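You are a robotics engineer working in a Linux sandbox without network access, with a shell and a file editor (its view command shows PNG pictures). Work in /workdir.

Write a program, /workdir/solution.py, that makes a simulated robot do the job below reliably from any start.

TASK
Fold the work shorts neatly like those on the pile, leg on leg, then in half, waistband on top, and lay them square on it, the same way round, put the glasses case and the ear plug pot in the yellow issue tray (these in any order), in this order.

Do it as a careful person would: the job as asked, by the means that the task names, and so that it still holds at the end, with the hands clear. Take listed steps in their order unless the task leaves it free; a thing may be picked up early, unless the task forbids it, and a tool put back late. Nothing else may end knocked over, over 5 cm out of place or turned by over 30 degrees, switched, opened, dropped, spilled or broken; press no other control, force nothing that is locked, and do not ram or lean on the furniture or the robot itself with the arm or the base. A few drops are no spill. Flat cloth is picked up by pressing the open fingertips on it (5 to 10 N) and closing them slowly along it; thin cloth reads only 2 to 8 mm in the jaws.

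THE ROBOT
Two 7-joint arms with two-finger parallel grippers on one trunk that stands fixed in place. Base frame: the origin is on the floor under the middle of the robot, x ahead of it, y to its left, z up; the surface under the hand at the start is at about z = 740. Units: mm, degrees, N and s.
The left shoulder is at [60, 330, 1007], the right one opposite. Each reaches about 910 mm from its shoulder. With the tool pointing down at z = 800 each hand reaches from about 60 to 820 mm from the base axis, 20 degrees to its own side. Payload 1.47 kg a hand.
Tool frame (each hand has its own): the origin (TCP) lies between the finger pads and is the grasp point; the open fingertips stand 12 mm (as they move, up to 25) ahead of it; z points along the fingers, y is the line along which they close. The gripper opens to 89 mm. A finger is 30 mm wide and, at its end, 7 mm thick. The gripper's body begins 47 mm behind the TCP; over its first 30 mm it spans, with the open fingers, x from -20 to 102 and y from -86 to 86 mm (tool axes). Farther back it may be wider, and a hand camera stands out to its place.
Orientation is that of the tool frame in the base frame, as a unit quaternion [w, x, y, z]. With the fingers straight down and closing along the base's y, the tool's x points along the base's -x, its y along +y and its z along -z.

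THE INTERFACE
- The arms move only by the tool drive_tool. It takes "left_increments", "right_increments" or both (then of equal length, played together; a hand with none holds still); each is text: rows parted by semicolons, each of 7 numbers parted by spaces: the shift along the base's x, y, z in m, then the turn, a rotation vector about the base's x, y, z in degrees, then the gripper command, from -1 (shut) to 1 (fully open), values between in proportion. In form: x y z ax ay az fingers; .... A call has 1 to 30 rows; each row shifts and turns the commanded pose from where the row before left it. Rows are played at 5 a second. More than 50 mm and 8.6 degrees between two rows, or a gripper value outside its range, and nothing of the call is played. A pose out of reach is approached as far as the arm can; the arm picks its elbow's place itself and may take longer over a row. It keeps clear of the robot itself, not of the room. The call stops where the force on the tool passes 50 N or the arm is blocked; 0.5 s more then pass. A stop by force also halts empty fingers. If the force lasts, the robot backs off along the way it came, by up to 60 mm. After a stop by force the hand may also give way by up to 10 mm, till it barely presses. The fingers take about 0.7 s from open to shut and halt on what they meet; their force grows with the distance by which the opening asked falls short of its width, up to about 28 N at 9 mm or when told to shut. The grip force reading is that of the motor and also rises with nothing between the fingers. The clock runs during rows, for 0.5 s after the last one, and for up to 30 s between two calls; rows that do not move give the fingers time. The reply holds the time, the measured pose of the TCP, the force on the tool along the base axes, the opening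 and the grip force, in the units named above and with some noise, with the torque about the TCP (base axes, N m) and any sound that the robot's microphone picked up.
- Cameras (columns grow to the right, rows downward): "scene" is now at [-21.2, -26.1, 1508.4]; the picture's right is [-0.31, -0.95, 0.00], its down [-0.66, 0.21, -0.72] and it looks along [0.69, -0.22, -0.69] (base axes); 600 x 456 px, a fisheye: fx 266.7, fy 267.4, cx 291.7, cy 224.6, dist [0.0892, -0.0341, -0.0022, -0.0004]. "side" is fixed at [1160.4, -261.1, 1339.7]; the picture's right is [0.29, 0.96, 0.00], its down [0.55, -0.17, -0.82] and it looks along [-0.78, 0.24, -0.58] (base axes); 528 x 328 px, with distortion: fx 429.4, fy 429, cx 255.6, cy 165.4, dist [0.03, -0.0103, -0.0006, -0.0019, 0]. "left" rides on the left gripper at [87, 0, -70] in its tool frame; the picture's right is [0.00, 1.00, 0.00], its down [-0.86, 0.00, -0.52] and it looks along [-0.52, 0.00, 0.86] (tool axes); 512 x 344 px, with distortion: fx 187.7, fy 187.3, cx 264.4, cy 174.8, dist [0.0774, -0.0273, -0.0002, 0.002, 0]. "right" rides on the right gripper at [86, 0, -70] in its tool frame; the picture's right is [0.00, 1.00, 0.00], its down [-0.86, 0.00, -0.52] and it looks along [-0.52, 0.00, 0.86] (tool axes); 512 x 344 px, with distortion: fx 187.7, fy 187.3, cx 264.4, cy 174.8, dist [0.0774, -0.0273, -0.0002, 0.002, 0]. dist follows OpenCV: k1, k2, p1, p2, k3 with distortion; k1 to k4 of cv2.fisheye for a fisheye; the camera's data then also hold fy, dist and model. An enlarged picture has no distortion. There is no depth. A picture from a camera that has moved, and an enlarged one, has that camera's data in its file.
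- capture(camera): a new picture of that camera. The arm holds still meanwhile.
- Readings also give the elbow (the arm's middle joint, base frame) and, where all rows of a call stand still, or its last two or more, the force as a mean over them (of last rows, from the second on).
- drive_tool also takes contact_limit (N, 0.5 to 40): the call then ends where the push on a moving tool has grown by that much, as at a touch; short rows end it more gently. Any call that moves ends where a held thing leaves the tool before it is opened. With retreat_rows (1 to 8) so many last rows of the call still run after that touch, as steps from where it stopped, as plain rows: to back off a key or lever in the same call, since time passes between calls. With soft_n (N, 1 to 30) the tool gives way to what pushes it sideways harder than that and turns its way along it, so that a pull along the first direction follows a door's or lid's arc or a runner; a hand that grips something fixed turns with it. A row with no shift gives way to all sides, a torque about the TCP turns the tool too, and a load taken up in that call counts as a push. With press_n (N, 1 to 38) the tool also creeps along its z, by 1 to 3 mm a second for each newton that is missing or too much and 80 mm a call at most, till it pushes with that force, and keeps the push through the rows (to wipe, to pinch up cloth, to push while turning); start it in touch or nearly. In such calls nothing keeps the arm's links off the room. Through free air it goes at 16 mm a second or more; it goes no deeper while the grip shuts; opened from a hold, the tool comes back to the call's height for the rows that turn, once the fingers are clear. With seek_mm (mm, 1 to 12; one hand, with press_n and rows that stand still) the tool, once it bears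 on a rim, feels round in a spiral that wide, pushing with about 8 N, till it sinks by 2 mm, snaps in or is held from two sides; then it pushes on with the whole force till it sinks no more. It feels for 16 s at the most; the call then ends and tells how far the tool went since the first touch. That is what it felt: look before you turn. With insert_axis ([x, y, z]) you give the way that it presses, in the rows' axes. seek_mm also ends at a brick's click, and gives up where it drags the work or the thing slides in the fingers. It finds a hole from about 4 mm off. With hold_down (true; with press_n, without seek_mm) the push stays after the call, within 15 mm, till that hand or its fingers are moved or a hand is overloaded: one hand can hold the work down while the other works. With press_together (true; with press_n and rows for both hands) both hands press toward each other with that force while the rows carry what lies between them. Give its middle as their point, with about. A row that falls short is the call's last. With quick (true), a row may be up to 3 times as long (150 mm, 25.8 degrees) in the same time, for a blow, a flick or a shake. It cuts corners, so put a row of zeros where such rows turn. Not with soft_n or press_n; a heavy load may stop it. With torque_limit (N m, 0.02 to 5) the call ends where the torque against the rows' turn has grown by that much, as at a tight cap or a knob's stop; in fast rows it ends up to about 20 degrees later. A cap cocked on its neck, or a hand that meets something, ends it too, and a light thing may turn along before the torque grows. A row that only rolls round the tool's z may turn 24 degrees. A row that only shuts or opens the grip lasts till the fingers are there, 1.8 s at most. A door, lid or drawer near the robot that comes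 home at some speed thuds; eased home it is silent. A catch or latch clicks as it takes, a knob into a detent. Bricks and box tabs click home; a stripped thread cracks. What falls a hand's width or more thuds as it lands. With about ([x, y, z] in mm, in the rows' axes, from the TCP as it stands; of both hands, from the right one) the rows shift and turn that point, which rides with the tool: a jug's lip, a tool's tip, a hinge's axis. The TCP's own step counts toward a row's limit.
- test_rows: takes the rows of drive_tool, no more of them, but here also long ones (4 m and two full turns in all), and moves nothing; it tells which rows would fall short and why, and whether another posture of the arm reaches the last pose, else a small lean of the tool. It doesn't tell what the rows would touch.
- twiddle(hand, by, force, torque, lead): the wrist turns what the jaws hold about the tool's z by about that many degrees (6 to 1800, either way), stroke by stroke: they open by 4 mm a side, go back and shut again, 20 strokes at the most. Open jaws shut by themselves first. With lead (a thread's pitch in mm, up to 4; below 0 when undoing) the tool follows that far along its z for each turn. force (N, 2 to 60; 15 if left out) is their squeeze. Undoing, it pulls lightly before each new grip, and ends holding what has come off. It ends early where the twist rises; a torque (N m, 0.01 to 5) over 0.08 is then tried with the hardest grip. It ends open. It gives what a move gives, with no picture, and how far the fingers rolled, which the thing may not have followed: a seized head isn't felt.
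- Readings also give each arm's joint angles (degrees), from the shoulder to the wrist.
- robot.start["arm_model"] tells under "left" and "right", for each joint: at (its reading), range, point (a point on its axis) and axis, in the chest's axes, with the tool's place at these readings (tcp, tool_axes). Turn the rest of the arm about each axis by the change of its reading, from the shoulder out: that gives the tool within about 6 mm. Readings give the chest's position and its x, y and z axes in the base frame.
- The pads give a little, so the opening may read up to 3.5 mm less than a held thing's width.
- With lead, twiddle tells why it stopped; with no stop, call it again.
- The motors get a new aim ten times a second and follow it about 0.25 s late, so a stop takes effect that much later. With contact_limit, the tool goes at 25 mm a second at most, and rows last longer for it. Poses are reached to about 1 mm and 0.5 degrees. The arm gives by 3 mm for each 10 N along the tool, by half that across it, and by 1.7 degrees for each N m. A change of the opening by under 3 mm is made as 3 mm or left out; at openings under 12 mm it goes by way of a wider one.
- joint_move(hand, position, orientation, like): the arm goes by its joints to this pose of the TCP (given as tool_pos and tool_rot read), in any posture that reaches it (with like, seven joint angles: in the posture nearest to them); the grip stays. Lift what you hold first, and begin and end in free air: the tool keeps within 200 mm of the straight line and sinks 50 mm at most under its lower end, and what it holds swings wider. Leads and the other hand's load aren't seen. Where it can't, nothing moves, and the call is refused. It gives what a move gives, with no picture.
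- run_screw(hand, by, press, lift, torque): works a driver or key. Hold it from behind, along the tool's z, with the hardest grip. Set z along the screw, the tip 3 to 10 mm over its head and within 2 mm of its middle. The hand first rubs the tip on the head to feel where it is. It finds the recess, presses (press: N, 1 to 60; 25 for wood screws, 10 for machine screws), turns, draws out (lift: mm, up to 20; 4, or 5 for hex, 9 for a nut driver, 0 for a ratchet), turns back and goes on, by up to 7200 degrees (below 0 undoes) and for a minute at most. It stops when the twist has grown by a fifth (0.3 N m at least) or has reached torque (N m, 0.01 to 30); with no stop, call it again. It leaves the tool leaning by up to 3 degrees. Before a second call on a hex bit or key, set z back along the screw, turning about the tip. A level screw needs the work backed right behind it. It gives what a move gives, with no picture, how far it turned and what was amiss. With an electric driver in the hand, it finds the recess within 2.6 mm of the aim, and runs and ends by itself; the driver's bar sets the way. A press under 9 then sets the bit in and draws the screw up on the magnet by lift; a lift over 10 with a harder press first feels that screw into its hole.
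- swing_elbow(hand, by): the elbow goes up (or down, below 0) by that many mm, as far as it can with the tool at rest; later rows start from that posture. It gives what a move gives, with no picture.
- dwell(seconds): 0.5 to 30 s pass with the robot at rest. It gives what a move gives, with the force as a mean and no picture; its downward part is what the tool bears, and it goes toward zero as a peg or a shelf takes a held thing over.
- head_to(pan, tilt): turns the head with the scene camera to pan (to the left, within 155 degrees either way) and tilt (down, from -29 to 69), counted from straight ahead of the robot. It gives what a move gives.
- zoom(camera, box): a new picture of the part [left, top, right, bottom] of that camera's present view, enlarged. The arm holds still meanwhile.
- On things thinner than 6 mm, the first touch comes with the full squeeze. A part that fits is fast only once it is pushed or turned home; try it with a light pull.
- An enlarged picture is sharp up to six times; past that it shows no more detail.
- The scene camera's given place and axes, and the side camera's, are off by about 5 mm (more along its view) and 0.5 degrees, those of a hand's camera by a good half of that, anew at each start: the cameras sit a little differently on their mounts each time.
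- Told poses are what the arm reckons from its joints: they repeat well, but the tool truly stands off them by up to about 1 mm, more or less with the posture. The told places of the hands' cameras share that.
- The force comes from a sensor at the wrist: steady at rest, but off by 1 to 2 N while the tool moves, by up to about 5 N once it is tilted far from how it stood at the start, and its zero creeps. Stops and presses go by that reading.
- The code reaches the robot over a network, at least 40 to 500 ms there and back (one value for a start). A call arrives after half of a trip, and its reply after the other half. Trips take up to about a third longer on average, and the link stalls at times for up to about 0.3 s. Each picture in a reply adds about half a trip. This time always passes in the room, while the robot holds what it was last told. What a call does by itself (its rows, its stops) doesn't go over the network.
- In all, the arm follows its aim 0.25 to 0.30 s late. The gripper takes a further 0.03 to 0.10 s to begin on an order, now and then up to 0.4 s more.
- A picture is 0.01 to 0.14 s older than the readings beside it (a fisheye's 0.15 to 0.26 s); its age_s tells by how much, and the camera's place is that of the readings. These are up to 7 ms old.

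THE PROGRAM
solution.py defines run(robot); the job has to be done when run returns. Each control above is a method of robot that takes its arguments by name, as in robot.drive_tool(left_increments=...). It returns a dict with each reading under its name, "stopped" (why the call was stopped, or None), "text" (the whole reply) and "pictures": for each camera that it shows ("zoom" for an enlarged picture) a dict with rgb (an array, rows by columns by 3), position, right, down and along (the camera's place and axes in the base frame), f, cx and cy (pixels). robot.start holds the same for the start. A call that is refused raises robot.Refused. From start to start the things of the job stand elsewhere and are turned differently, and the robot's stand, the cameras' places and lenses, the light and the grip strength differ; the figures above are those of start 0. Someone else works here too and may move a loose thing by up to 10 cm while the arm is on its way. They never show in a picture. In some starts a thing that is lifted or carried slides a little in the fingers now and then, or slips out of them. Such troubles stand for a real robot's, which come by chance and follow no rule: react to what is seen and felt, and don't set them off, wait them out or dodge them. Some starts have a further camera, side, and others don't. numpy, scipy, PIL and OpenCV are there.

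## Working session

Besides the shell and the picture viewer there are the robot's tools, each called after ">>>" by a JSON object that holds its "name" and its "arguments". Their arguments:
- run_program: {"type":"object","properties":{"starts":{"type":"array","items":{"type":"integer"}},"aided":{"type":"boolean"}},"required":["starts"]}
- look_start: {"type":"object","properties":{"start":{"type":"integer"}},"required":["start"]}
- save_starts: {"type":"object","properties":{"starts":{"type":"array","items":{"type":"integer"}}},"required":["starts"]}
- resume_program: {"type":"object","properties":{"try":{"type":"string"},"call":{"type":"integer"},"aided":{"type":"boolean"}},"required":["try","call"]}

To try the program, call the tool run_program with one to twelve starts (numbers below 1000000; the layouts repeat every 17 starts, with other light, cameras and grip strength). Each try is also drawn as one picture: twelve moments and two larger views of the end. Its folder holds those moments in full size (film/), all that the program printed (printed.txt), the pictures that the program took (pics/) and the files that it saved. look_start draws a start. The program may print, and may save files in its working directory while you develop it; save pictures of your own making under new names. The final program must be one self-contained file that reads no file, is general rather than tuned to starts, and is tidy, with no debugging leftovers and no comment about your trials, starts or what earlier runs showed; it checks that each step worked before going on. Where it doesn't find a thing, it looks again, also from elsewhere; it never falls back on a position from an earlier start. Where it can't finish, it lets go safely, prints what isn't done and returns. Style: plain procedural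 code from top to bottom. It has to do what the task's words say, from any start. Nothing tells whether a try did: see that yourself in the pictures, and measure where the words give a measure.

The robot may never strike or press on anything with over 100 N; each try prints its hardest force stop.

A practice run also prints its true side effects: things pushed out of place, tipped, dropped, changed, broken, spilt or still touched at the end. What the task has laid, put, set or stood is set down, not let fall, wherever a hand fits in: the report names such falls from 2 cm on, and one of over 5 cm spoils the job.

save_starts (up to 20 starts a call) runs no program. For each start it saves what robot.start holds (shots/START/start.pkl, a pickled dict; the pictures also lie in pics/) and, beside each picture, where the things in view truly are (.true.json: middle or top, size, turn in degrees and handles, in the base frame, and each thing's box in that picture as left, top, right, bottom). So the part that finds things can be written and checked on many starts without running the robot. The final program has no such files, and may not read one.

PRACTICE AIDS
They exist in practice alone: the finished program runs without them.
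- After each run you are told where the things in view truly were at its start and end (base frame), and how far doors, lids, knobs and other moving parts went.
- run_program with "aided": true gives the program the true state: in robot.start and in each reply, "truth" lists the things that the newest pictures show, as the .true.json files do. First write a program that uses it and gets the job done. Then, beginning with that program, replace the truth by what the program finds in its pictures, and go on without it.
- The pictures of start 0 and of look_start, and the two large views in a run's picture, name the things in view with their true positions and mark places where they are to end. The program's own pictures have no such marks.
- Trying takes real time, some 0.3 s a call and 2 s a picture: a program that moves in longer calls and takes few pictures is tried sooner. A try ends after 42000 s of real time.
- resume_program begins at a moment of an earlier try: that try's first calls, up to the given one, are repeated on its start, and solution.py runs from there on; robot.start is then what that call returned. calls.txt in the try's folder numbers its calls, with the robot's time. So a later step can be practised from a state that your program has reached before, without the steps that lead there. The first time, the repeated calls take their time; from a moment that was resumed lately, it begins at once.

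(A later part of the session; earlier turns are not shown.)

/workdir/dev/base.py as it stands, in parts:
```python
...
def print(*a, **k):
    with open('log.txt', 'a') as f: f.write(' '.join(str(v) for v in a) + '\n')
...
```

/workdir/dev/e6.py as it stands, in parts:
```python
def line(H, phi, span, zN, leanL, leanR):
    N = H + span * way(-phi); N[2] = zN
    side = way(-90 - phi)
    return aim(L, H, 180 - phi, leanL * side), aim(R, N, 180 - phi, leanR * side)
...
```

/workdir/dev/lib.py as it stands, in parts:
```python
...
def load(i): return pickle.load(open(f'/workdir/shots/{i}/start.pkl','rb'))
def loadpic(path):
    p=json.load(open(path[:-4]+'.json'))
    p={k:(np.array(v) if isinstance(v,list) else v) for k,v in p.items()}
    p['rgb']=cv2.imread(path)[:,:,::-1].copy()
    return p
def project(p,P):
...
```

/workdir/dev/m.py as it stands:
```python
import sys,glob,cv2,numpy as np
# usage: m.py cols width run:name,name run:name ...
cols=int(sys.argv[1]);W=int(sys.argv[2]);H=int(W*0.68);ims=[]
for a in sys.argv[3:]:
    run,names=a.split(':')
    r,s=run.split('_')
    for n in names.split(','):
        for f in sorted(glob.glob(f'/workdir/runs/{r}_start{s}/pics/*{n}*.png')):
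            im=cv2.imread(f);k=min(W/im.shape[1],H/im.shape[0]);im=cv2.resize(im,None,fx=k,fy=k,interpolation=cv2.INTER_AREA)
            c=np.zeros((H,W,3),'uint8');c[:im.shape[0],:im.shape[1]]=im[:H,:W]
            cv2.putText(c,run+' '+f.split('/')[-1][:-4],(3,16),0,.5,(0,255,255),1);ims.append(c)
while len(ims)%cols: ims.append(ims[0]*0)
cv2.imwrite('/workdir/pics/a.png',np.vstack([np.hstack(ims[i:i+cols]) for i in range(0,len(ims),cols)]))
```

>>> {"name": "run_program", "arguments": {"starts": [0,1,3,4,6,7,8,9,11,12,15,16], "aided": true}}

```text
start 0: the program ran to its end; ended at 32 s after 16 calls; force stops 0; side effects: none; picture: runs/010_start0/film.png
truly, at the start (base frame, mm): blue work shorts middle [638.0, -305.0, 743.0], its own corners (two of the hem, then the upper outer ends) [[400.0, 12.0, 747.0], [400.0, -622.0, 746.0], [879.0, -503.0, 747.0], [879.0, -111.0, 751.0]], the middle of its top edge [880.0, -305.0, 742.0], 100% lying open; glasses case middle [502.0, 221.0, 756.0], turned -55.0 degrees; yellow issue tray top [690.0, 115.0, 744.0], turned 0.0 degrees; ear plug pot middle [519.0, 112.0, 756.0], turned -174.0 degrees; issue tray middle [690.0, 115.0, 760.0], turned 0.0 degrees
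truly, at the end (base frame, mm): blue work shorts middle [638.0, -305.0, 743.0], its own corners (two of the hem, then the upper outer ends) [[400.0, 12.0, 747.0], [400.0, -622.0, 746.0], [879.0, -503.0, 747.0], [879.0, -111.0, 751.0]], the middle of its top edge [880.0, -305.0, 742.0], 100% lying open; glasses case middle [502.0, 221.0, 756.0], turned -55.0 degrees; yellow issue tray top [690.0, 115.0, 744.0], turned 0.0 degrees; ear plug pot middle [519.0, 112.0, 756.0], turned -174.0 degrees

start 1: the program ran to its end; ended at 36 s after 16 calls; force stops 0; side effects: none; picture: runs/010_start1/film.png
truly, at the start (base frame, mm): blue work shorts middle [488.0, -155.0, 743.0], its own corners (two of the hem, then the upper outer ends) [[250.0, 162.0, 747.0], [250.0, -472.0, 746.0], [729.0, -353.0, 747.0], [729.0, 39.0, 751.0]], the middle of its top edge [730.0, -155.0, 742.0], 100% lying open; glasses case middle [344.0, 396.0, 756.0], turned 7.0 degrees; yellow issue tray top [540.0, 265.0, 744.0], turned 0.0 degrees; ear plug pot middle [352.0, 194.0, 756.0], turned 43.0 degrees; issue tray middle [540.0, 265.0, 760.0], turned 0.0 degrees
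truly, at the end (base frame, mm): blue work shorts middle [488.0, -155.0, 743.0], its own corners (two of the hem, then the upper outer ends) [[250.0, 162.0, 747.0], [250.0, -472.0, 746.0], [729.0, -353.0, 747.0], [729.0, 39.0, 751.0]], the middle of its top edge [730.0, -155.0, 742.0], 100% lying open; glasses case middle [344.0, 396.0, 756.0], turned 7.0 degrees; yellow issue tray top [540.0, 265.0, 744.0], turned 0.0 degrees; ear plug pot middle [352.0, 194.0, 756.0], turned 43.0 degrees

start 3: the program ran to its end; ended at 37 s after 16 calls; force stops 0; side effects: none; picture: runs/010_start3/film.png
truly, at the start (base frame, mm): blue work shorts middle [538.0, -305.0, 743.0], its own corners (two of the hem, then the upper outer ends) [[300.0, 12.0, 747.0], [300.0, -622.0, 746.0], [779.0, -503.0, 747.0], [779.0, -111.0, 751.0]], the middle of its top edge [780.0, -305.0, 742.0], 100% lying open; glasses case middle [352.0, 166.0, 756.0], turned -5.0 degrees; yellow issue tray top [590.0, 115.0, 744.0], turned 0.0 degrees; ear plug pot middle [426.0, 120.0, 756.0], turned -66.0 degrees; issue tray middle [590.0, 115.0, 760.0], turned 0.0 degrees
truly, at the end (base frame, mm): blue work shorts middle [538.0, -305.0, 743.0], its own corners (two of the hem, then the upper outer ends) [[300.0, 12.0, 747.0], [300.0, -622.0, 746.0], [779.0, -503.0, 747.0], [779.0, -111.0, 751.0]], the middle of its top edge [780.0, -305.0, 742.0], 100% lying open; glasses case middle [352.0, 166.0, 756.0], turned -5.0 degrees; yellow issue tray top [590.0, 115.0, 744.0], turned 0.0 degrees; ear plug pot middle [426.0, 120.0, 756.0], turned -66.0 degrees

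start 4: the program ran to its end; ended at 31 s after 16 calls; force stops 0; side effects: none; picture: runs/010_start4/film.png
truly, at the start (base frame, mm): blue work shorts middle [638.0, -255.0, 743.0], its own corners (two of the hem, then the upper outer ends) [[400.0, 62.0, 747.0], [400.0, -572.0, 746.0], [879.0, -453.0, 747.0], [879.0, -61.0, 751.0]], the middle of its top edge [880.0, -255.0, 742.0], 100% lying open; glasses case middle [528.0, 270.0, 756.0], turned 175.0 degrees; yellow issue tray top [690.0, 165.0, 744.0], turned 0.0 degrees; ear plug pot middle [526.0, 147.0, 756.0], turned -111.0 degrees; issue tray middle [690.0, 165.0, 760.0], turned 0.0 degrees
truly, at the end (base frame, mm): blue work shorts middle [638.0, -255.0, 743.0], its own corners (two of the hem, then the upper outer ends) [[400.0, 62.0, 747.0], [400.0, -572.0, 746.0], [879.0, -453.0, 747.0], [879.0, -61.0, 751.0]], the middle of its top edge [880.0, -255.0, 742.0], 100% lying open; glasses case middle [528.0, 270.0, 756.0], turned 175.0 degrees; yellow issue tray top [690.0, 165.0, 744.0], turned 0.0 degrees; ear plug pot middle [526.0, 147.0, 756.0], turned -111.0 degrees

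start 6: the program crashed; ended at 19 s after 12 calls; force stops 0; side effects: none; picture: runs/010_start6/film.png
truly, at the start (base frame, mm): blue work shorts middle [488.0, -355.0, 743.0], its own corners (two of the hem, then the upper outer ends) [[250.0, -38.0, 747.0], [250.0, -672.0, 746.0], [729.0, -553.0, 747.0], [729.0, -161.0, 751.0]], the middle of its top edge [730.0, -355.0, 742.0], 100% lying open; glasses case middle [314.0, 134.0, 756.0], turned -126.0 degrees; yellow issue tray top [540.0, 65.0, 744.0], turned 0.0 degrees; ear plug pot middle [331.0, 26.0, 756.0], turned -150.0 degrees; issue tray middle [540.0, 65.0, 760.0], turned 0.0 degrees
truly, at the end (base frame, mm): blue work shorts middle [488.0, -355.0, 743.0], its own corners (two of the hem, then the upper outer ends) [[250.0, -38.0, 747.0], [250.0, -672.0, 746.0], [729.0, -553.0, 747.0], [729.0, -161.0, 751.0]], the middle of its top edge [730.0, -355.0, 742.0], 100% lying open; glasses case middle [314.0, 134.0, 756.0], turned -126.0 degrees; yellow issue tray top [540.0, 65.0, 744.0], turned 0.0 degrees; ear plug pot middle [331.0, 26.0, 756.0], turned -150.0 degrees; folded work shorts middle [504.0, -871.0, 764.0], turned -96.0 degrees; folded work shorts middle [485.0, -876.0, 748.0], turned -98.0 degrees; issue tray middle [540.0, 65.0, 760.0], turned 0.0 degrees
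Traceback (most recent call last):
  File "solution.py", line 134, in run
    home(robot, L, *viewpose(L, O + [50, 0, 745], 250, 150)); say("hem", L)
    ~~~~^^^^^^^^^^^^^^^^^^^^^^^^^^^^^^^^^^^^^^^^^^^^^^^^^^^^
  File "solution.py", line 66, in home
    keep(robot.joint_move(hand=h, position=[float(v) for v in P], orientation=quat(Q), like=[float(az), 0, 0, 110, 0, 70, 0]))
         ~~~~~~~~~~~~~~~~^^^^^^^^^^^^^^^^^^^^^^^^^^^^^^^^^^^^^^^^^^^^^^^^^^^^^^^^^^^^^^^^^^^^^^^^^^^^^^^^^^^^^^^^^^^^^^^^^^^^
Refused: it found no way there; nothing moved

start 7: the program ran to its end; ended at 32 s after 16 calls; force stops 0; side effects: none; picture: runs/010_start7/film.png
truly, at the start (base frame, mm): blue work shorts middle [588.0, -305.0, 743.0], its own corners (two of the hem, then the upper outer ends) [[350.0, 12.0, 747.0], [350.0, -622.0, 746.0], [829.0, -503.0, 747.0], [829.0, -111.0, 751.0]], the middle of its top edge [830.0, -305.0, 742.0], 100% lying open; glasses case middle [405.0, 140.0, 756.0], turned -107.0 degrees; yellow issue tray top [640.0, 115.0, 744.0], turned 0.0 degrees; ear plug pot middle [376.0, 256.0, 756.0], turned 99.0 degrees; issue tray middle [640.0, 115.0, 760.0], turned 0.0 degrees
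truly, at the end (base frame, mm): blue work shorts middle [588.0, -305.0, 743.0], its own corners (two of the hem, then the upper outer ends) [[350.0, 12.0, 747.0], [350.0, -622.0, 746.0], [829.0, -503.0, 747.0], [829.0, -111.0, 751.0]], the middle of its top edge [830.0, -305.0, 742.0], 100% lying open; glasses case middle [405.0, 140.0, 756.0], turned -107.0 degrees; yellow issue tray top [640.0, 115.0, 744.0], turned 0.0 degrees; ear plug pot middle [376.0, 256.0, 756.0], turned 99.0 degrees

start 8: the program ran to its end; ended at 32 s after 16 calls; force stops 0; side effects: none; picture: runs/010_start8/film.png
truly, at the start (base frame, mm): blue work shorts middle [538.0, -205.0, 743.0], its own corners (two of the hem, then the upper outer ends) [[300.0, 112.0, 747.0], [300.0, -522.0, 746.0], [779.0, -403.0, 747.0], [779.0, -11.0, 751.0]], the middle of its top edge [780.0, -205.0, 742.0], 100% lying open; glasses case middle [366.0, 337.0, 756.0], turned -1.0 degrees; yellow issue tray top [590.0, 215.0, 744.0], turned 0.0 degrees; ear plug pot middle [409.0, 211.0, 756.0], turned 97.0 degrees
truly, at the end (base frame, mm): blue work shorts middle [538.0, -205.0, 743.0], its own corners (two of the hem, then the upper outer ends) [[300.0, 112.0, 747.0], [300.0, -522.0, 746.0], [779.0, -403.0, 747.0], [779.0, -11.0, 751.0]], the middle of its top edge [780.0, -205.0, 742.0], 100% lying open; glasses case middle [366.0, 337.0, 756.0], turned -1.0 degrees; yellow issue tray top [590.0, 215.0, 744.0], turned 0.0 degrees; ear plug pot middle [409.0, 211.0, 756.0], turned 97.0 degrees

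start 9: the program ran to its end; ended at 31 s after 16 calls; force stops 0; side effects: none; picture: runs/010_start9/film.png
truly, at the start (base frame, mm): blue work shorts middle [488.0, -255.0, 743.0], its own corners (two of the hem, then the upper outer ends) [[250.0, 62.0, 747.0], [250.0, -572.0, 746.0], [729.0, -453.0, 747.0], [729.0, -61.0, 751.0]], the middle of its top edge [730.0, -255.0, 742.0], 100% lying open; glasses case middle [309.0, 217.0, 756.0], turned 142.0 degrees; yellow issue tray top [540.0, 165.0, 744.0], turned 0.0 degrees; ear plug pot middle [335.0, 98.0, 756.0], turned 153.0 degrees; issue tray middle [540.0, 165.0, 760.0], turned 0.0 degrees
truly, at the end (base frame, mm): blue work shorts middle [488.0, -255.0, 743.0], its own corners (two of the hem, then the upper outer ends) [[250.0, 62.0, 747.0], [250.0, -572.0, 746.0], [729.0, -453.0, 747.0], [729.0, -61.0, 751.0]], the middle of its top edge [730.0, -255.0, 742.0], 100% lying open; glasses case middle [309.0, 217.0, 756.0], turned 142.0 degrees; yellow issue tray top [540.0, 165.0, 744.0], turned 0.0 degrees; ear plug pot middle [335.0, 98.0, 756.0], turned 153.0 degrees

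start 11: the program ran to its end; ended at 31 s after 16 calls; force stops 0; side effects: none; picture: runs/010_start11/film.png
truly, at the start (base frame, mm): blue work shorts middle [538.0, -355.0, 743.0], its own corners (two of the hem, then the upper outer ends) [[300.0, -38.0, 747.0], [300.0, -672.0, 746.0], [779.0, -553.0, 747.0], [779.0, -161.0, 751.0]], the middle of its top edge [780.0, -355.0, 742.0], 100% lying open; glasses case middle [420.0, 77.0, 756.0], turned 160.0 degrees; yellow issue tray top [590.0, 65.0, 744.0], turned 0.0 degrees; ear plug pot middle [311.0, 57.0, 756.0], turned 149.0 degrees; issue tray middle [590.0, 65.0, 760.0], turned 0.0 degrees
truly, at the end (base frame, mm): blue work shorts middle [538.0, -355.0, 743.0], its own corners (two of the hem, then the upper outer ends) [[300.0, -38.0, 747.0], [300.0, -672.0, 746.0], [779.0, -553.0, 747.0], [779.0, -161.0, 751.0]], the middle of its top edge [780.0, -355.0, 742.0], 100% lying open; glasses case middle [420.0, 77.0, 756.0], turned 160.0 degrees; yellow issue tray top [590.0, 65.0, 744.0], turned 0.0 degrees; ear plug pot middle [311.0, 57.0, 756.0], turned 149.0 degrees

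start 12: the program ran to its end; ended at 30 s after 16 calls; force stops 0; side effects: none; picture: runs/010_start12/film.png
truly, at the start (base frame, mm): blue work shorts middle [638.0, -355.0, 743.0], its own corners (two of the hem, then the upper outer ends) [[400.0, -38.0, 747.0], [400.0, -672.0, 746.0], [879.0, -553.0, 747.0], [879.0, -161.0, 751.0]], the middle of its top edge [880.0, -355.0, 742.0], 100% lying open; glasses case middle [476.0, 131.0, 756.0], turned -34.0 degrees; yellow issue tray top [690.0, 65.0, 744.0], turned 0.0 degrees; ear plug pot middle [389.0, 11.0, 756.0], turned 172.0 degrees; issue tray middle [690.0, 65.0, 760.0], turned 0.0 degrees
truly, at the end (base frame, mm): blue work shorts middle [638.0, -355.0, 743.0], its own corners (two of the hem, then the upper outer ends) [[400.0, -38.0, 747.0], [400.0, -672.0, 746.0], [879.0, -553.0, 747.0], [879.0, -161.0, 751.0]], the middle of its top edge [880.0, -355.0, 742.0], 100% lying open; glasses case middle [476.0, 131.0, 756.0], turned -34.0 degrees; yellow issue tray top [690.0, 65.0, 744.0], turned 0.0 degrees; ear plug pot middle [389.0, 11.0, 756.0], turned 172.0 degrees

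start 15: the program ran to its end; ended at 37 s after 16 calls; force stops 0; side effects: none; picture: runs/010_start15/film.png
truly, at the start (base frame, mm): blue work shorts middle [588.0, -255.0, 743.0], its own corners (two of the hem, then the upper outer ends) [[350.0, 62.0, 747.0], [350.0, -572.0, 746.0], [829.0, -453.0, 747.0], [829.0, -61.0, 751.0]], the middle of its top edge [830.0, -255.0, 742.0], 100% lying open; glasses case middle [410.0, 281.0, 756.0], turned 171.0 degrees; yellow issue tray top [640.0, 165.0, 744.0], turned 0.0 degrees; ear plug pot middle [360.0, 150.0, 756.0], turned 110.0 degrees; issue tray middle [640.0, 165.0, 760.0], turned 0.0 degrees
truly, at the end (base frame, mm): blue work shorts middle [588.0, -255.0, 743.0], its own corners (two of the hem, then the upper outer ends) [[350.0, 62.0, 747.0], [350.0, -572.0, 746.0], [829.0, -453.0, 747.0], [829.0, -61.0, 751.0]], the middle of its top edge [830.0, -255.0, 742.0], 100% lying open; glasses case middle [410.0, 281.0, 756.0], turned 171.0 degrees; yellow issue tray top [640.0, 165.0, 744.0], turned 0.0 degrees; ear plug pot middle [360.0, 150.0, 756.0], turned 110.0 degrees

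start 16: the program ran to its end; ended at 31 s after 16 calls; force stops 0; side effects: none; picture: runs/010_start16/film.png
truly, at the start (base frame, mm): blue work shorts middle [538.0, -205.0, 743.0], its own corners (two of the hem, then the upper outer ends) [[300.0, 112.0, 747.0], [300.0, -522.0, 746.0], [779.0, -403.0, 747.0], [779.0, -11.0, 751.0]], the middle of its top edge [780.0, -205.0, 742.0], 100% lying open; glasses case middle [448.0, 216.0, 756.0], turned 0.0 degrees; yellow issue tray top [590.0, 215.0, 744.0], turned 0.0 degrees; ear plug pot middle [352.0, 221.0, 756.0], turned -66.0 degrees; issue tray middle [590.0, 215.0, 760.0], turned 0.0 degrees
truly, at the end (base frame, mm): blue work shorts middle [538.0, -205.0, 743.0], its own corners (two of the hem, then the upper outer ends) [[300.0, 112.0, 747.0], [300.0, -522.0, 746.0], [779.0, -403.0, 747.0], [779.0, -11.0, 751.0]], the middle of its top edge [780.0, -205.0, 742.0], 100% lying open; glasses case middle [448.0, 216.0, 756.0], turned 0.0 degrees; yellow issue tray top [590.0, 215.0, 744.0], turned 0.0 degrees; ear plug pot middle [352.0, 221.0, 756.0], turned -66.0 degrees
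```

```bash
cd /workdir; python3 - <<'E'
import glob,re,ast
for s in [0,1,3,4,6,7,8,9,11,12,15,16]:
    L=open(f'runs/010_start{s}/log.txt').read().split('\n')
    O=[float(v) for v in re.findall(r'-?\d+',L[0])]
    p=ast.literal_eval([l for l in L if 'folded' in l][0])
    print(s,O[:2],[(a['centre'][0]-O[0],a['centre'][1]-O[1],a['centre'][2],a['yaw']) for a in p],p[0]['size'])
    for l in L:
        if re.match('hem |leaned|  short|STOP',l) or l is L[-3]: print('    ',re.sub(r'F \[.*gf [\d.]+','',l)[:140])
E
python3 dev/m.py 5 380 010_0:004,006,008,010,013 010_12:004,006,008,010,013 010_9:004,006,008,010,013
```

```text
0 [400.0, -305.0] [(180.0, -518.0, 764.0, -90.0), (161.0, -532.0, 748.0, -92.0)] [317.0, 278.0, 16.0]
     hem l t 22.6 tip [402, -278, 880]  j [72, 38, -13, 79, -2, 50, 34]
     hem pinch lean 8 l t 25.2 tip [428, -305, 775]  j [68, 66, -14, 45, 6, 66, 61]
     leaned l t 27.3 tip [428, -279, 801]  j [28, 45, 35, 100, 46, 8, 2]
       short right 197 aim [ 844. -305.  804.] at [833.9, -429.6, 955.3] [-10.5, 66.8, 13.6, 21.4, -11.1, 73.6, -4.6]
     neck r t 31.4 tip [842, -430, 932]  j [-10, 67, 14, 21, -11, 74, -5]
1 [250.0, -155.0] [(210.0, -497.0, 764.0, -86.0), (193.0, -509.0, 748.0, -88.0)] [317.0, 278.0, 16.0]
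     hem l t 24.9 tip [252, -128, 880]  j [91, 1, -20, 130, -17, 37, 54]
     hem pinch lean 0 l t 27.6 tip [279, -154, 775]  j [82, 26, -17, 114, 11, 42, 58]
     leaned l t 29.6 tip [278, -130, 799]  j [46, 12, 16, 137, 117, 20, -52]
     neck r t 35.3 tip [702, -156, 781]  j [5, 50, 16, 71, -14, 61, 22]
3 [300.0, -305.0] [(254.0, -493.0, 764.0, -88.0), (235.0, -508.0, 748.0, -91.0)] [317.0, 278.0, 16.0]
     hem l t 25.0 tip [302, -276, 879]  j [96, 33, -31, 92, 8, 47, 37]
     hem pinch lean 0 l t 28.4 tip [329, -306, 776]  j [80, 59, -25, 59, 23, 66, 58]
     leaned l t 31.3 tip [327, -280, 799]  j [53, 34, 15, 107, 93, 11, -26]
     neck r t 36.9 tip [753, -305, 781]  j [0, 57, 4, 58, -4, 66, 4]
4 [400.0, -255.0] [(200.0, -498.0, 764.0, -94.0), (179.0, -505.0, 748.0, -96.0)] [317.0, 278.0, 16.0]
     hem l t 21.2 tip [403, -227, 880]  j [82, 31, -26, 94, 7, 44, 27]
     hem pinch lean 0 l t 23.3 tip [428, -256, 776]  j [70, 58, -22, 59, 20, 66, 49]
     leaned l t 25.8 tip [427, -230, 799]  j [42, 35, 13, 106, 79, 20, -21]
     neck r t 31.4 tip [851, -256, 780]  j [0, 66, 12, 49, -17, 47, 13]
6 [250.0, -355.0] [(254.0, -516.0, 764.0, -96.0), (235.0, -521.0, 748.0, -98.0)] [317.0, 278.0, 16.0]
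     [{'name': 'folded work shorts', 'centre': [504.0, -871.0, 764.0], 'size': [317.0, 278.0, 16.0], 'yaw': -96.0, 'tilt': 0, 'foot_top_z': [756.
7 [350.0, -305.0] [(197.0, -532.0, 764.0, -88.0), (179.0, -546.0, 748.0, -90.0)] [317.0, 278.0, 16.0]
     hem l t 22.3 tip [353, -276, 879]  j [87, 35, -25, 87, 6, 48, 34]
     hem pinch lean 0 l t 25.6 tip [377, -306, 776]  j [72, 66, -20, 44, 19, 72, 57]
     leaned l t 28.3 tip [377, -281, 800]  j [43, 38, 22, 103, 77, 10, -17]
       short right 200 aim [ 799. -305.  805.] at [782.7, -433.7, 956.9] [-10.9, 64.8, 13.2, 20.6, -11.3, 87.4, -4.7]
     neck r t 32.2 tip [786, -434, 932]  j [-11, 65, 13, 21, -11, 87, -5]
8 [300.0, -205.0] [(211.0, -509.0, 764.0, -82.0), (196.0, -520.0, 748.0, -85.0)] [317.0, 278.0, 16.0]
     hem l t 22.4 tip [302, -177, 880]  j [93, 14, -26, 117, -6, 38, 42]
     hem pinch lean 0 l t 25.1 tip [328, -205, 775]  j [81, 38, -21, 95, 17, 50, 53]
     leaned l t 27.4 tip [328, -180, 800]  j [45, 21, 15, 125, 105, 18, -42]
     neck r t 32.3 tip [753, -206, 781]  j [2, 62, 17, 51, -16, 70, 16]
9 [250.0, -255.0] [(207.0, -522.0, 764.0, -93.0), (187.0, -531.0, 748.0, -95.0)] [317.0, 278.0, 16.0]
     hem l t 21.7 tip [252, -228, 880]  j [110, 22, -39, 109, 4, 42, 42]
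     hem pinch lean 0 l t 23.9 tip [278, -255, 774]  j [92, 45, -30, 86, 26, 56, 55]
     leaned l t 25.7 tip [278, -230, 800]  j [68, 24, 0, 120, 113, 16, -40]
     neck r t 31.0 tip [701, -257, 782]  j [-6, 46, 18, 80, -16, 57, 15]
11 [300.0, -355.0] [(233.0, -504.0, 764.0, -85.0), (216.0, -516.0, 748.0, -88.0)] [317.0, 278.0, 16.0]
     hem l t 22.7 tip [301, -328, 879]  j [88, 41, -22, 75, 4, 54, 41]
     hem pinch lean 13 l t 24.7 tip [329, -355, 776]  j [82, 68, -24, 43, 9, 67, 70]
     leaned l t 26.6 tip [327, -330, 800]  j [39, 45, 36, 103, 48, -3, 8]
       short right 202 aim [ 752. -355.  805.] at [736.3, -483.8, 959.3] [-13.6, 63.7, 4.5, 19.8, -4.1, 96.5, -10.1]
     neck r t 30.5 tip [736, -484, 934]  j [-14, 64, 4, 20, -4, 96, -10]
12 [400.0, -355.0] [(213.0, -508.0, 764.0, -99.0), (195.0, -510.0, 748.0, -101.0)] [317.0, 278.0, 16.0]
     hem l t 21.7 tip [402, -327, 879]  j [74, 50, -16, 59, 3, 59, 34]
     hem pinch lean 37 l t 24.1 tip [429, -355, 776]  j [84, 75, -33, 42, -6, 56, 80]
     leaned l t 26.6 tip [428, -329, 801]  j [30, 53, 36, 92, 20, 7, 26]
       short right 203 aim [ 844. -355.  804.] at [819.9, -486.1, 956.9] [-15.0, 66.1, 11.8, 22.1, -7.7, 74.5, -8.6]
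     neck r t 30.3 tip [828, -486, 933]  j [-15, 66, 12, 22, -8, 74, -9]
15 [350.0, -255.0] [(190.0, -502.0, 764.0, -82.0), (174.0, -512.0, 748.0, -85.0)] [317.0, 278.0, 16.0]
     hem l t 26.4 tip [352, -227, 880]  j [88, 26, -27, 100, 4, 43, 33]
     hem pinch lean 0 l t 30.3 tip [378, -256, 776]  j [76, 52, -22, 71, 20, 61, 52]
     leaned l t 32.6 tip [378, -229, 801]  j [43, 31, 16, 112, 89, 16, -28]
       short right 198 aim [ 799. -255.  805.] at [789.1, -380.6, 958.0] [-6.1, 64.5, 10.5, 20.9, -9.3, 87.0, -1.3]
     neck r t 36.8 tip [793, -381, 933]  j [-6, 64, 10, 21, -9, 87, -1]
16 [300.0, -205.0] [(169.0, -537.0, 764.0, -90.0), (150.0, -550.0, 748.0, -93.0)] [317.0, 278.0, 16.0]
     hem l t 21.3 tip [302, -178, 879]  j [93, 14, -26, 117, -6, 38, 42]
     hem pinch lean 0 l t 23.9 tip [328, -204, 775]  j [81, 37, -21, 96, 17, 50, 53]
     leaned l t 26.0 tip [329, -180, 800]  j [45, 21, 16, 124, 105, 17, -42]
     neck r t 30.8 tip [751, -205, 780]  j [2, 62, 17, 51, -16, 69, 16]
```

View /workdir/pics/a.png

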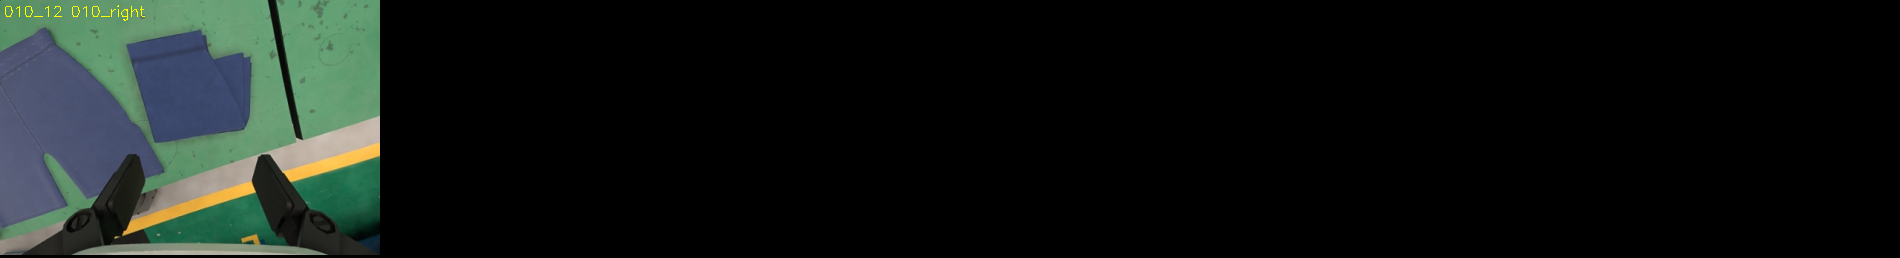

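```bash
cd /workdir; ls runs/010_start0/pics runs/010_start12/pics | grep png; sed -i 's/for f in sorted(glob.glob(f.\/workdir\/runs\/{r}_start{s}\/pics\/\*{n}\*.png.)):/for f in [f for f in sorted(glob.glob(f"\/workdir\/runs\/{r}_start{s}\/pics\/*{n}*.png")) if "\/000_" not in f]:/' dev/m.py; python3 dev/m.py 5 380 010_0:_ 010_12:_ 010_9:_ 010_8:_
```

```text
000_left.png
000_right.png
000_scene.png
000_side.png
005_scene.png
007_left.png
009_right.png
012_right.png
016_left.png
000_left.png
000_right.png
000_scene.png
000_side.png
005_scene.png
007_left.png
010_right.png
012_right.png
016_left.png
```

View /workdir/pics/a.png

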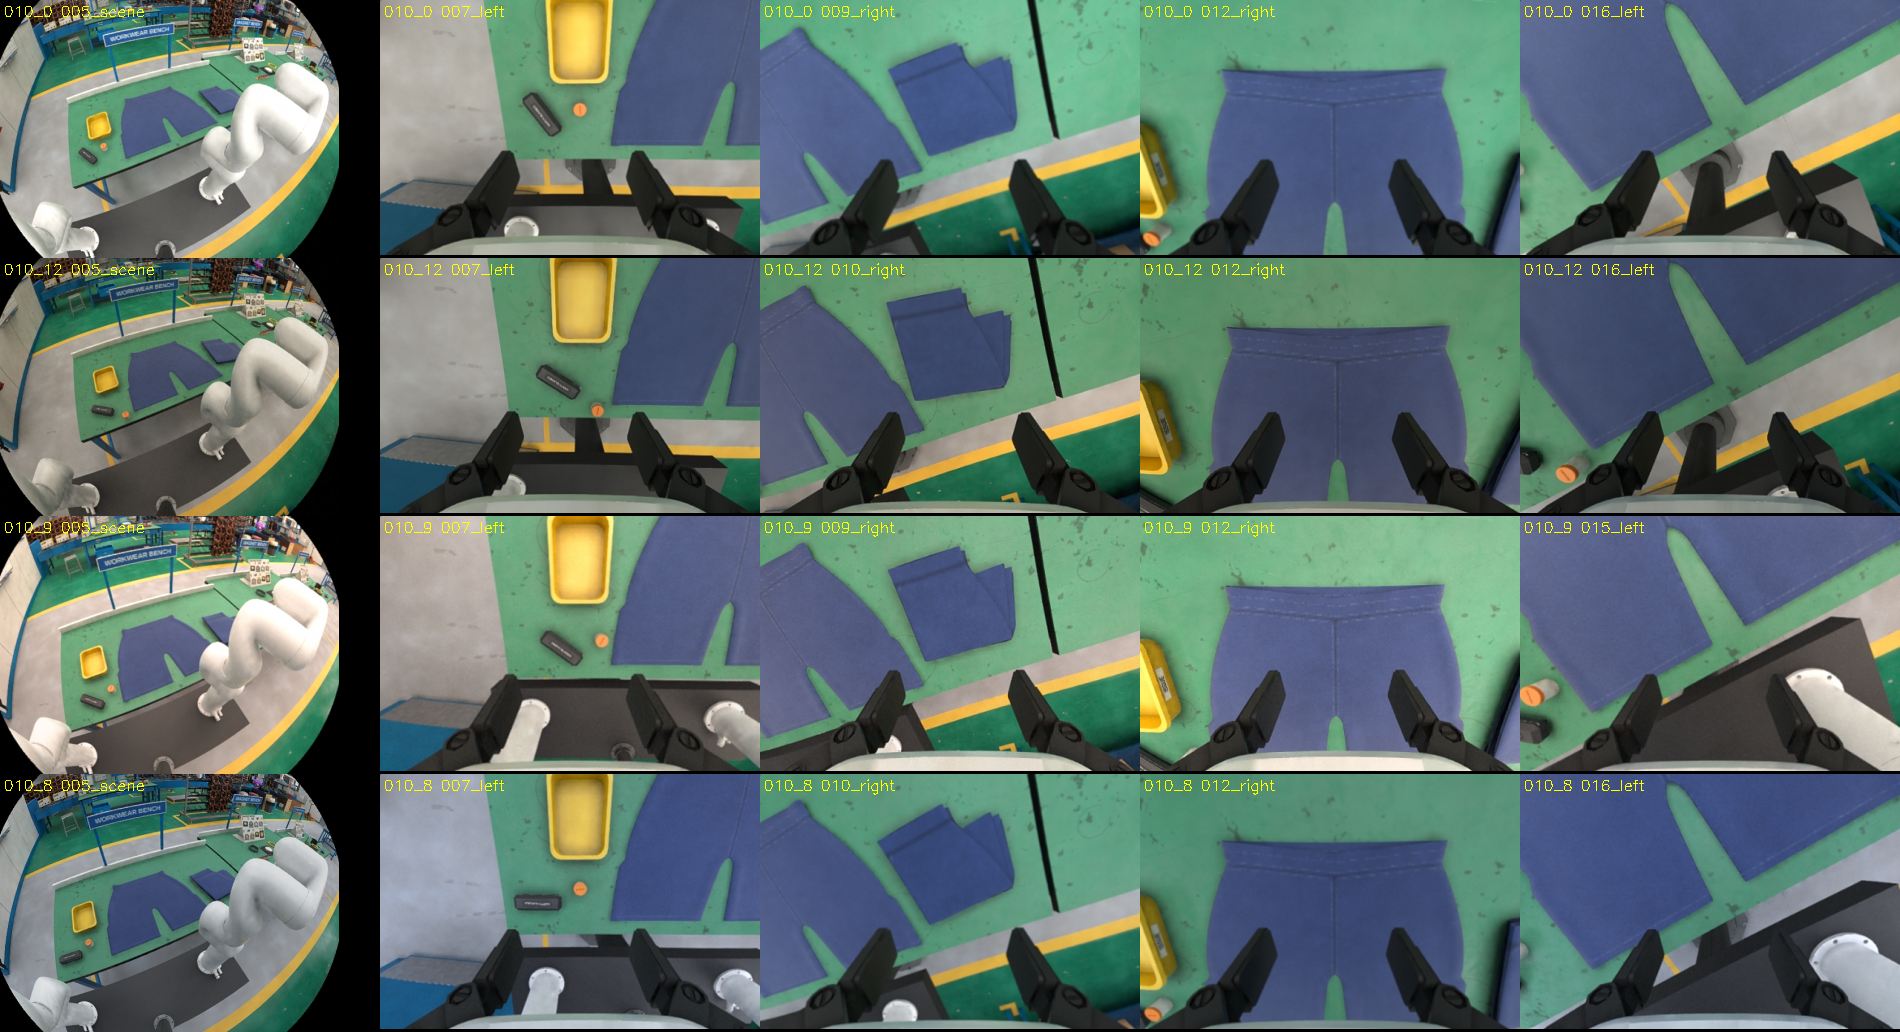

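```bash
cd /workdir; cat > dev/data.py <<'E'
import sys,glob,re,ast,json; sys.path.insert(0,'/workdir/dev')
from lib import *
SS=[0,1,3,4,6,7,8,9,11,12,15,16]
def get(s,run='010'):
    d=f'/workdir/runs/{run}_start{s}'
    L=open(d+'/log.txt').read().split('\n')
    O=np.array([float(v) for v in re.findall(r'-?\d+',L[0])][:2])
    pile=ast.literal_eval([l for l in L if 'folded' in l][0])[0]
    fs=[f for f in sorted(glob.glob(d+'/pics/*.png')) if '/000_' not in f]
    ps=dict(zip(['scene','things','pile','neck','hem'],[loadpic(f) for f in fs]))
    th={a['name']:a for a in json.load(open(f'/workdir/shots/{s}/pics/000_scene.true.json'))['things']}
    return O,pile,ps,th
E
python3 - <<'E'
import sys; sys.path.insert(0,'dev')
from data import *
np.set_printoptions(precision=2,suppress=True,linewidth=170)
def col(p,P):
    u,v=project(p,np.array(P,float)); u,v=int(u),int(v)
    c=np.median(p['rgb'][max(v-1,0):v+2,u-1:u+2].reshape(-1,3),0); return '%.2f %.2f %3d'%(c[0]/c[1],c[2]/c[1],c[1])
print('cloth | bench | floor | tray | pot | case   (R/G, B/G, G)')
for s in SS:
    O,pile,ps,th=get(s)
    for k in ('scene','things'):
        p=ps[k]
        print(s,k[:2],' | '.join(col(p,P) for P in [[*(O+[100,230]),745],[*(O+[230,315]),740],[*(O+[100,750]),740],[*(O+[270,420]),745],np.add(th['ear plug pot']['centre'],[0,0,17]),np.add(th['glasses case']['centre'],[10,10,16])]))
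E
```

```text
cloth | bench | floor | tray | pot | case   (R/G, B/G, G)
0 sc 0.86 1.44  90 | 0.59 0.74 148 | 1.01 0.97 177 | 1.16 0.30 219 | 1.59 0.48 153 | 1.01 0.98 162
0 th 0.85 1.44  84 | 0.66 0.76 153 | 1.02 0.95 171 | 1.13 0.45 226 | 1.64 0.50 145 | 1.03 0.94 102
1 sc 0.78 1.43  74 | 0.59 0.73 120 | 0.97 0.95 136 | 1.21 0.27 177 | 1.52 0.45 143 | 0.76 0.85  68
1 th 0.86 1.47  76 | 0.62 0.76 135 | 1.02 0.98 125 | 1.23 0.40 192 | 1.73 0.48 126 | 1.00 0.99  69
3 sc 0.83 1.55  92 | 0.66 0.83 151 | 0.99 1.04 190 | 1.09 0.47 228 | 1.27 0.69 183 | 0.98 1.02  86
3 th 0.85 1.54 108 | 0.70 0.84 194 | 1.02 1.02 199 | 1.00 0.65 255 | 1.46 0.57 169 | 1.01 1.05 100
4 sc 0.90 1.44  84 | 0.67 0.73 126 | 1.05 0.98 180 | 1.27 0.31 201 | 1.42 0.52 153 | 1.06 0.96 109
4 th 0.88 1.43  88 | 0.73 0.77 162 | 1.04 0.99 199 | 1.03 0.53 247 | 1.52 0.56 168 | 1.06 0.98  89
6 sc 0.85 1.46  82 | 0.62 0.75 142 | 1.03 0.99 151 | 1.21 0.33 204 | 1.52 0.54 152 | 0.70 0.80  98
6 th 0.86 1.45  73 | 0.66 0.76 126 | 1.03 0.98 125 | 1.17 0.44 185 | 1.57 0.54 135 | 1.00 0.97  36
7 sc 0.88 1.38 101 | 0.69 0.73 175 | 1.05 0.95 193 | 1.04 0.46 245 | 1.54 0.51 162 | 1.05 0.95  97
7 th 0.86 1.44  85 | 0.70 0.76 161 | 1.01 0.97 161 | 1.07 0.56 228 | 1.63 0.47 131 | 1.01 0.98  84
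8 sc 0.80 1.57  70 | 0.60 0.81 129 | 0.97 1.03 147 | 1.16 0.38 182 | 1.44 0.61 139 | 0.67 0.86 100
8 th 0.78 1.64  77 | 0.62 0.86 139 | 0.96 1.10 168 | 1.16 0.46 196 | 1.61 0.52 137 | 0.96 1.11  73
9 sc 0.92 1.42  88 | 0.72 0.74 167 | 1.11 0.94 170 | 1.14 0.45 224 | 1.50 0.58 169 | 1.11 0.95  79
9 th 0.89 1.44  89 | 0.73 0.78 167 | 1.06 0.96 165 | 1.09 0.53 234 | 1.58 0.53 146 | 1.05 0.99  74
11 sc 0.82 1.57  77 | 0.60 0.80 141 | 0.98 1.03 152 | 1.11 0.41 202 | 1.56 0.56 139 | 1.00 1.03  73
11 th 0.86 1.48  85 | 0.70 0.80 157 | 1.02 0.97 158 | 1.12 0.51 227 | 1.68 0.50 130 | 1.03 0.98  91
12 sc 0.88 1.36  73 | 0.64 0.70 121 | 1.06 0.93 151 | 1.25 0.30 178 | 1.72 0.49 127 | 1.04 0.93 113
12 th 0.84 1.44  75 | 0.65 0.75 131 | 1.01 0.96 163 | 1.17 0.47 197 | 1.65 0.48 130 | 1.00 0.96 115
15 sc 0.89 1.42  71 | 0.63 0.71 118 | 1.04 0.99 146 | 1.29 0.25 174 | 1.91 0.37 108 | 1.00 0.96  53
15 th 0.87 1.42  78 | 0.66 0.72 140 | 1.02 0.96 162 | 1.25 0.34 202 | 1.77 0.43 131 | 1.04 0.96  69
16 sc 0.83 1.51  87 | 0.61 0.78 157 | 1.00 1.01 176 | 1.13 0.39 217 | 1.54 0.53 154 | 0.95 0.96  82
16 th 0.85 1.53  79 | 0.63 0.80 139 | 1.03 1.01 157 | 1.14 0.52 204 | 1.63 0.58 142 | 1.06 1.03  72
```

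```bash
cd /workdir; cat > dev/vis.py <<'E'
# ---------------------------------------------------------------- seeing

CELL = 2.0
GRID = np.stack(np.meshgrid(np.arange(60, 1150, CELL), np.arange(-1200, 650, CELL), indexing="ij"), -1)


def project(picture, points):
    """Pixel columns and rows of points; those out of view land far outside the picture."""
    d = points - picture["position"]
    x, y, z = d @ picture["right"], d @ picture["down"], d @ picture["along"]
    k = picture.get("dist", [0] * 5)
    if picture.get("model") == "fisheye":
        r = np.hypot(x, y) + 1e-9
        t = np.arctan2(r, z)
        s = t * np.polyval([*k[::-1], 1], t * t) / r
        u, v, seen = x * s, y * s, t < 1.2
    else:
        x, y = x / np.maximum(z, 1), y / np.maximum(z, 1)
        r2 = x * x + y * y
        s = np.polyval([k[4], k[1], k[0], 1], r2)
        u = x * s + 2 * k[2] * x * y + k[3] * (r2 + 2 * x * x)
        v = y * s + 2 * k[3] * x * y + k[2] * (r2 + 2 * y * y)
        seen = (z > 1) & (r2 < 3)
    u = picture["cx"] + picture["f"] * u
    v = picture["cy"] + picture.get("fy", picture["f"]) * v
    return np.where(seen, u, -99).astype("f"), np.where(seen, v, -99).astype("f")


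def disc(mm):
    n = int(mm / CELL) | 1
    return cv2.getStructuringElement(cv2.MORPH_ELLIPSE, (n, n))


def tidy(mask, mm=6):
    mask = cv2.morphologyEx(mask.astype("uint8"), cv2.MORPH_OPEN, disc(mm))
    return cv2.morphologyEx(mask, cv2.MORPH_CLOSE, disc(mm))


def colour_map(picture, z, kind):
    """A mask over GRID: where the picture, laid on the level z, shows that kind of thing."""
    u, v = project(picture, np.dstack([GRID, np.full(GRID.shape[:2], z)]))
    rgb = cv2.remap(np.ascontiguousarray(picture["rgb"]), u, v, cv2.INTER_LINEAR)
    r, g, b = cv2.GaussianBlur(rgb.astype("f"), (0, 0), 0.7).transpose(2, 0, 1) + 1
    if kind == "cloth":
        deep = tidy((b > 1.25 * g) & (r > 0.6 * g), 10)
        return tidy((b > 1.07 * g) & (cv2.dilate(deep, disc(18)) > 0))
    warm = (b < 0.72 * r) & (r > 0.95 * g) & (r > 60)
    if kind == "tray":
        return tidy(warm & (g - b > 0.62 * (r - b)))
    if kind == "pot":
        return tidy(warm & (g - b < 0.62 * (r - b)))
    green = tidy((r < 0.85 * g) & (b < 0.93 * g) & (g > 40))
    bench = np.zeros_like(green)
    outlines = cv2.findContours(green, cv2.RETR_EXTERNAL, cv2.CHAIN_APPROX_SIMPLE)[0]
    if outlines:
        cv2.fillConvexPoly(bench, cv2.convexHull(max(outlines, key=cv2.contourArea)), 1)
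    grey = (r > 0.82 * g) & (b > 0.82 * g) & (b < 1.22 * g) & ~warm
    return tidy(grey & (cv2.erode(bench, disc(14)) > 0), 14)


def patches(picture, z, kind, least):
    """The patches of that kind with at least that area, each as its points, the largest first."""
    count, labels, stats, _ = cv2.connectedComponentsWithStats(colour_map(picture, z, kind), connectivity=4)
    areas = stats[:, cv2.CC_STAT_AREA] * CELL ** 2
    return [GRID[labels == i] for i in sorted(range(1, count), key=lambda i: -areas[i]) if areas[i] >= least]


def cloth_at(picture, z, near):
    found = [p for p in patches(picture, z, "cloth", 8000) if np.linalg.norm(p - near[:2], axis=1).min() < 100]
    return min(found, key=lambda p: np.linalg.norm(p - near[:2], axis=1).min(), default=None)


def axes(angle):
    """Rows: the level directions ahead and to the left of a frame turned by that angle."""
    return np.array([way(angle)[:2], way(angle + 90)[:2]])


def box(points):
    """Middle, length, width and the long side's direction (-90 to 90) of the least rectangle round points."""
    middle, (a, b), angle = cv2.minAreaRect(points.astype("f"))
    return np.array(middle), max(a, b) + CELL, min(a, b) + CELL, (angle + 90 * (b > a) + 90) % 180 - 90


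def edge(along, across, low, high):
    """Slope and offset of the straight line that bounds points on the side of greatest across."""
    stations = np.arange(low, high, 5.0)
    rim = np.array([(s, across[near].max()) for s in stations if (near := abs(along - s) < 2.5).any()])
    if len(rim) < max(3, 0.6 * len(stations)):
        raise Failed("an edge of the cloth is not in view")
    return theilslopes(rim[:, 1], rim[:, 0], method="joint")[:2]


def read_shorts(picture):
    """The middle of the hem, the direction to the waist and the length of the shorts that lie spread out."""
    for points in patches(picture, TABLE + 5, "cloth", 120000):
        mask = np.zeros(GRID.shape[:2], "uint8")
        mask[tuple(np.rint((points - GRID[0, 0]) / CELL).astype(int).T)] = 1
        gaps = tidy(cv2.morphologyEx(mask, cv2.MORPH_CLOSE, disc(110)) > mask, 14)
        count, labels = cv2.connectedComponents(gaps)
        slits = [GRID[labels == i] for i in range(1, count)]
        slit = min((s for s in slits if box(s)[1] > 80), default=None,
                   key=lambda s: np.linalg.norm(s - points.mean(0), axis=1).min())
        if slit is None:
            continue
        ahead = np.linalg.svd(slit - slit.mean(0), full_matrices=False)[2][0]
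        angle = heading(ahead * np.sign(ahead @ (points.mean(0) - slit.mean(0))))
        u, v = axes(angle) @ (points - slit.mean(0)).T
        low, high = np.percentile(u[abs(v) < 120], [0.3, 99.7])
        return slit.mean(0) + low * way(angle)[:2], angle, high - low


def read_hem(picture, hem, angle):
    """The middle of the gap between the legs at the hem."""
    points = cloth_at(picture, TABLE + 4, hem + 100 * axes(angle)[1])
    if points is None:
        return None
    u, v = axes(angle) @ (points - hem).T
    start = -edge(abs(v), -u, 60, 130) [1]
    band = np.sort(v[(abs(u - start - 40) < 15) & (abs(v) < 150)])
    i = np.argmax(np.diff(band)) if len(band) > 1 else None
    if i is not None and 20 < band[i + 1] - band[i] < 120:
        return hem + np.array([start, (band[i] + band[i + 1]) / 2]) @ axes(angle)


def read_waist(picture, waist, angle):
    """The middle of the waistband's outer edge, and the direction square to that edge."""
    points = cloth_at(picture, TABLE + 7, waist)
    if points is None:
        return None
    u, v = axes(angle) @ (points - waist).T
    angle -= np.degrees(np.arctan(edge(v, u, -140, 140)[0]))
    u, v = axes(angle) @ (points - waist).T
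    end = edge(v, u, -60, 60)[1]
    right, left = np.percentile(v[abs(u - end + 25) < 12], [0.5, 99.5])
    if 300 < left - right < 480:
        return waist + np.array([end, (left + right) / 2]) @ axes(angle), angle


def read_folded(picture, z, near):
    """Of folded shorts: the corner where waistband and long fold meet, that fold's direction, length and width."""
    points = cloth_at(picture, z, near)
    if points is None:
        return None
    angle = (box(points)[3] + 45) % 90 - 45
    for _ in range(2):
        u, v = axes(angle) @ points.T
        angle += np.degrees(np.arctan(edge(u, v, max(u.min() + 40, u.max() - 270), u.max() - 25)[0]))
    u, v = axes(angle) @ points.T
    left = np.polyval(edge(u, v, u.max() - 220, u.max() - 25), u.max() - 120)
    far = np.polyval(edge(v, u, left - 160, left - 20), left - 90)
    return np.array([far, left]) @ axes(angle), angle, far - np.percentile(u, 0.5), left - np.percentile(v, 0.2)
E
cat > dev/tv.py <<'E'
import sys; sys.path.insert(0,'/workdir/dev')
from data import *
from scipy.stats import theilslopes
TABLE=740
class Failed(Exception): pass
def way(az): return np.array([np.cos(np.radians(az)), np.sin(np.radians(az)), 0])
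def heading(v): return np.degrees(np.arctan2(v[1],v[0]))
exec(open('/workdir/dev/vis.py').read())
np.set_printoptions(precision=1,suppress=True,linewidth=170)
if __name__=='__main__':
  for s in SS:
    O,pile,ps,th=get(s)
    hem,ang,ln=read_shorts(ps['scene'])
    out=f'{s:2d} scene {hem-O} {ang:.1f} {ln:.0f}'
    if 'hem' in ps: out+=f' | hem {read_hem(ps["hem"],hem,ang)-O}'
    w,a=read_waist(ps['neck'],hem+ln*way(ang)[:2],ang); out+=f' | waist {w-O-[480,0]} {a:.1f}'
    c,a,l,w=read_folded(ps['pile'],772,O+[200,-505]); py=pile['yaw']+90
    out+=f' | pile {axes(py)@(c-pile["centre"][:2])} {a-py:.1f} {l:.0f} {w:.0f}'
    print(out)
E
python3 dev/tv.py
```

```text
 0 scene [-7.6  2.7] -0.2 467 | hem [8.  1.2] | waist [-2.  7.] -0.0 | pile [136. 159.] 0.0 268 298
 1 scene [ 2.6 -6.1] 0.3 465 | hem [4.  0.7] | waist [-0.  3.] 0.0 | pile [135.6 156.9] 0.2 270 300
 3 scene [ 1.9 -8.1] -0.1 476 | hem [ 0.  -0.9] | waist [0.  3.8] -0.0 | pile [135.1 152.4] -0.6 266 296Traceback (most recent call last):
  File "/workdir/dev/tv.py", line 15, in <module>
    if 'hem' in ps: out+=f' | hem {read_hem(ps["hem"],hem,ang)-O}'
                                   ~~~~~~~~~~~~~~~~~~~~~~~~~~~^~
TypeError: unsupported operand type(s) for -: 'NoneType' and 'float'
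```

```bash
cd /workdir; python3 - <<'E'
import sys; sys.path.insert(0,'dev')
from tv import *
ims=[]
for s in (0,4,9):
    O,pile,ps,th=get(s)
    row=[]
    for k,z,b in (('neck',747,(380,520,-240,240)),('hem',744,(-40,100,-240,240))):
        im=top(ps[k],z,O[0]+b[0],O[0]+b[1],O[1]+b[2],O[1]+b[3],0.5,0)
        m=colour_map(ps[k],z,'cloth'); e=GRID[(m>0)&(cv2.erode(m,np.ones((3,3)))==0)]
        for x,y in e: cv2.circle(im,(int((O[1]+b[3]-y)*2),int((O[0]+b[1]-x)*2)),1,(0,255,255),-1)
        cv2.line(im,(480,0),(480,300),(0,0,255),1)
        r=int((b[1]-(480 if k=='neck' else 0))*2); cv2.line(im,(0,r),(960,r),(0,0,255),1)
        row.append(im)
    ims.append(np.hstack(row))
cv2.imwrite('pics/a.png',np.vstack(ims))
E
```

```text
(no output)
```

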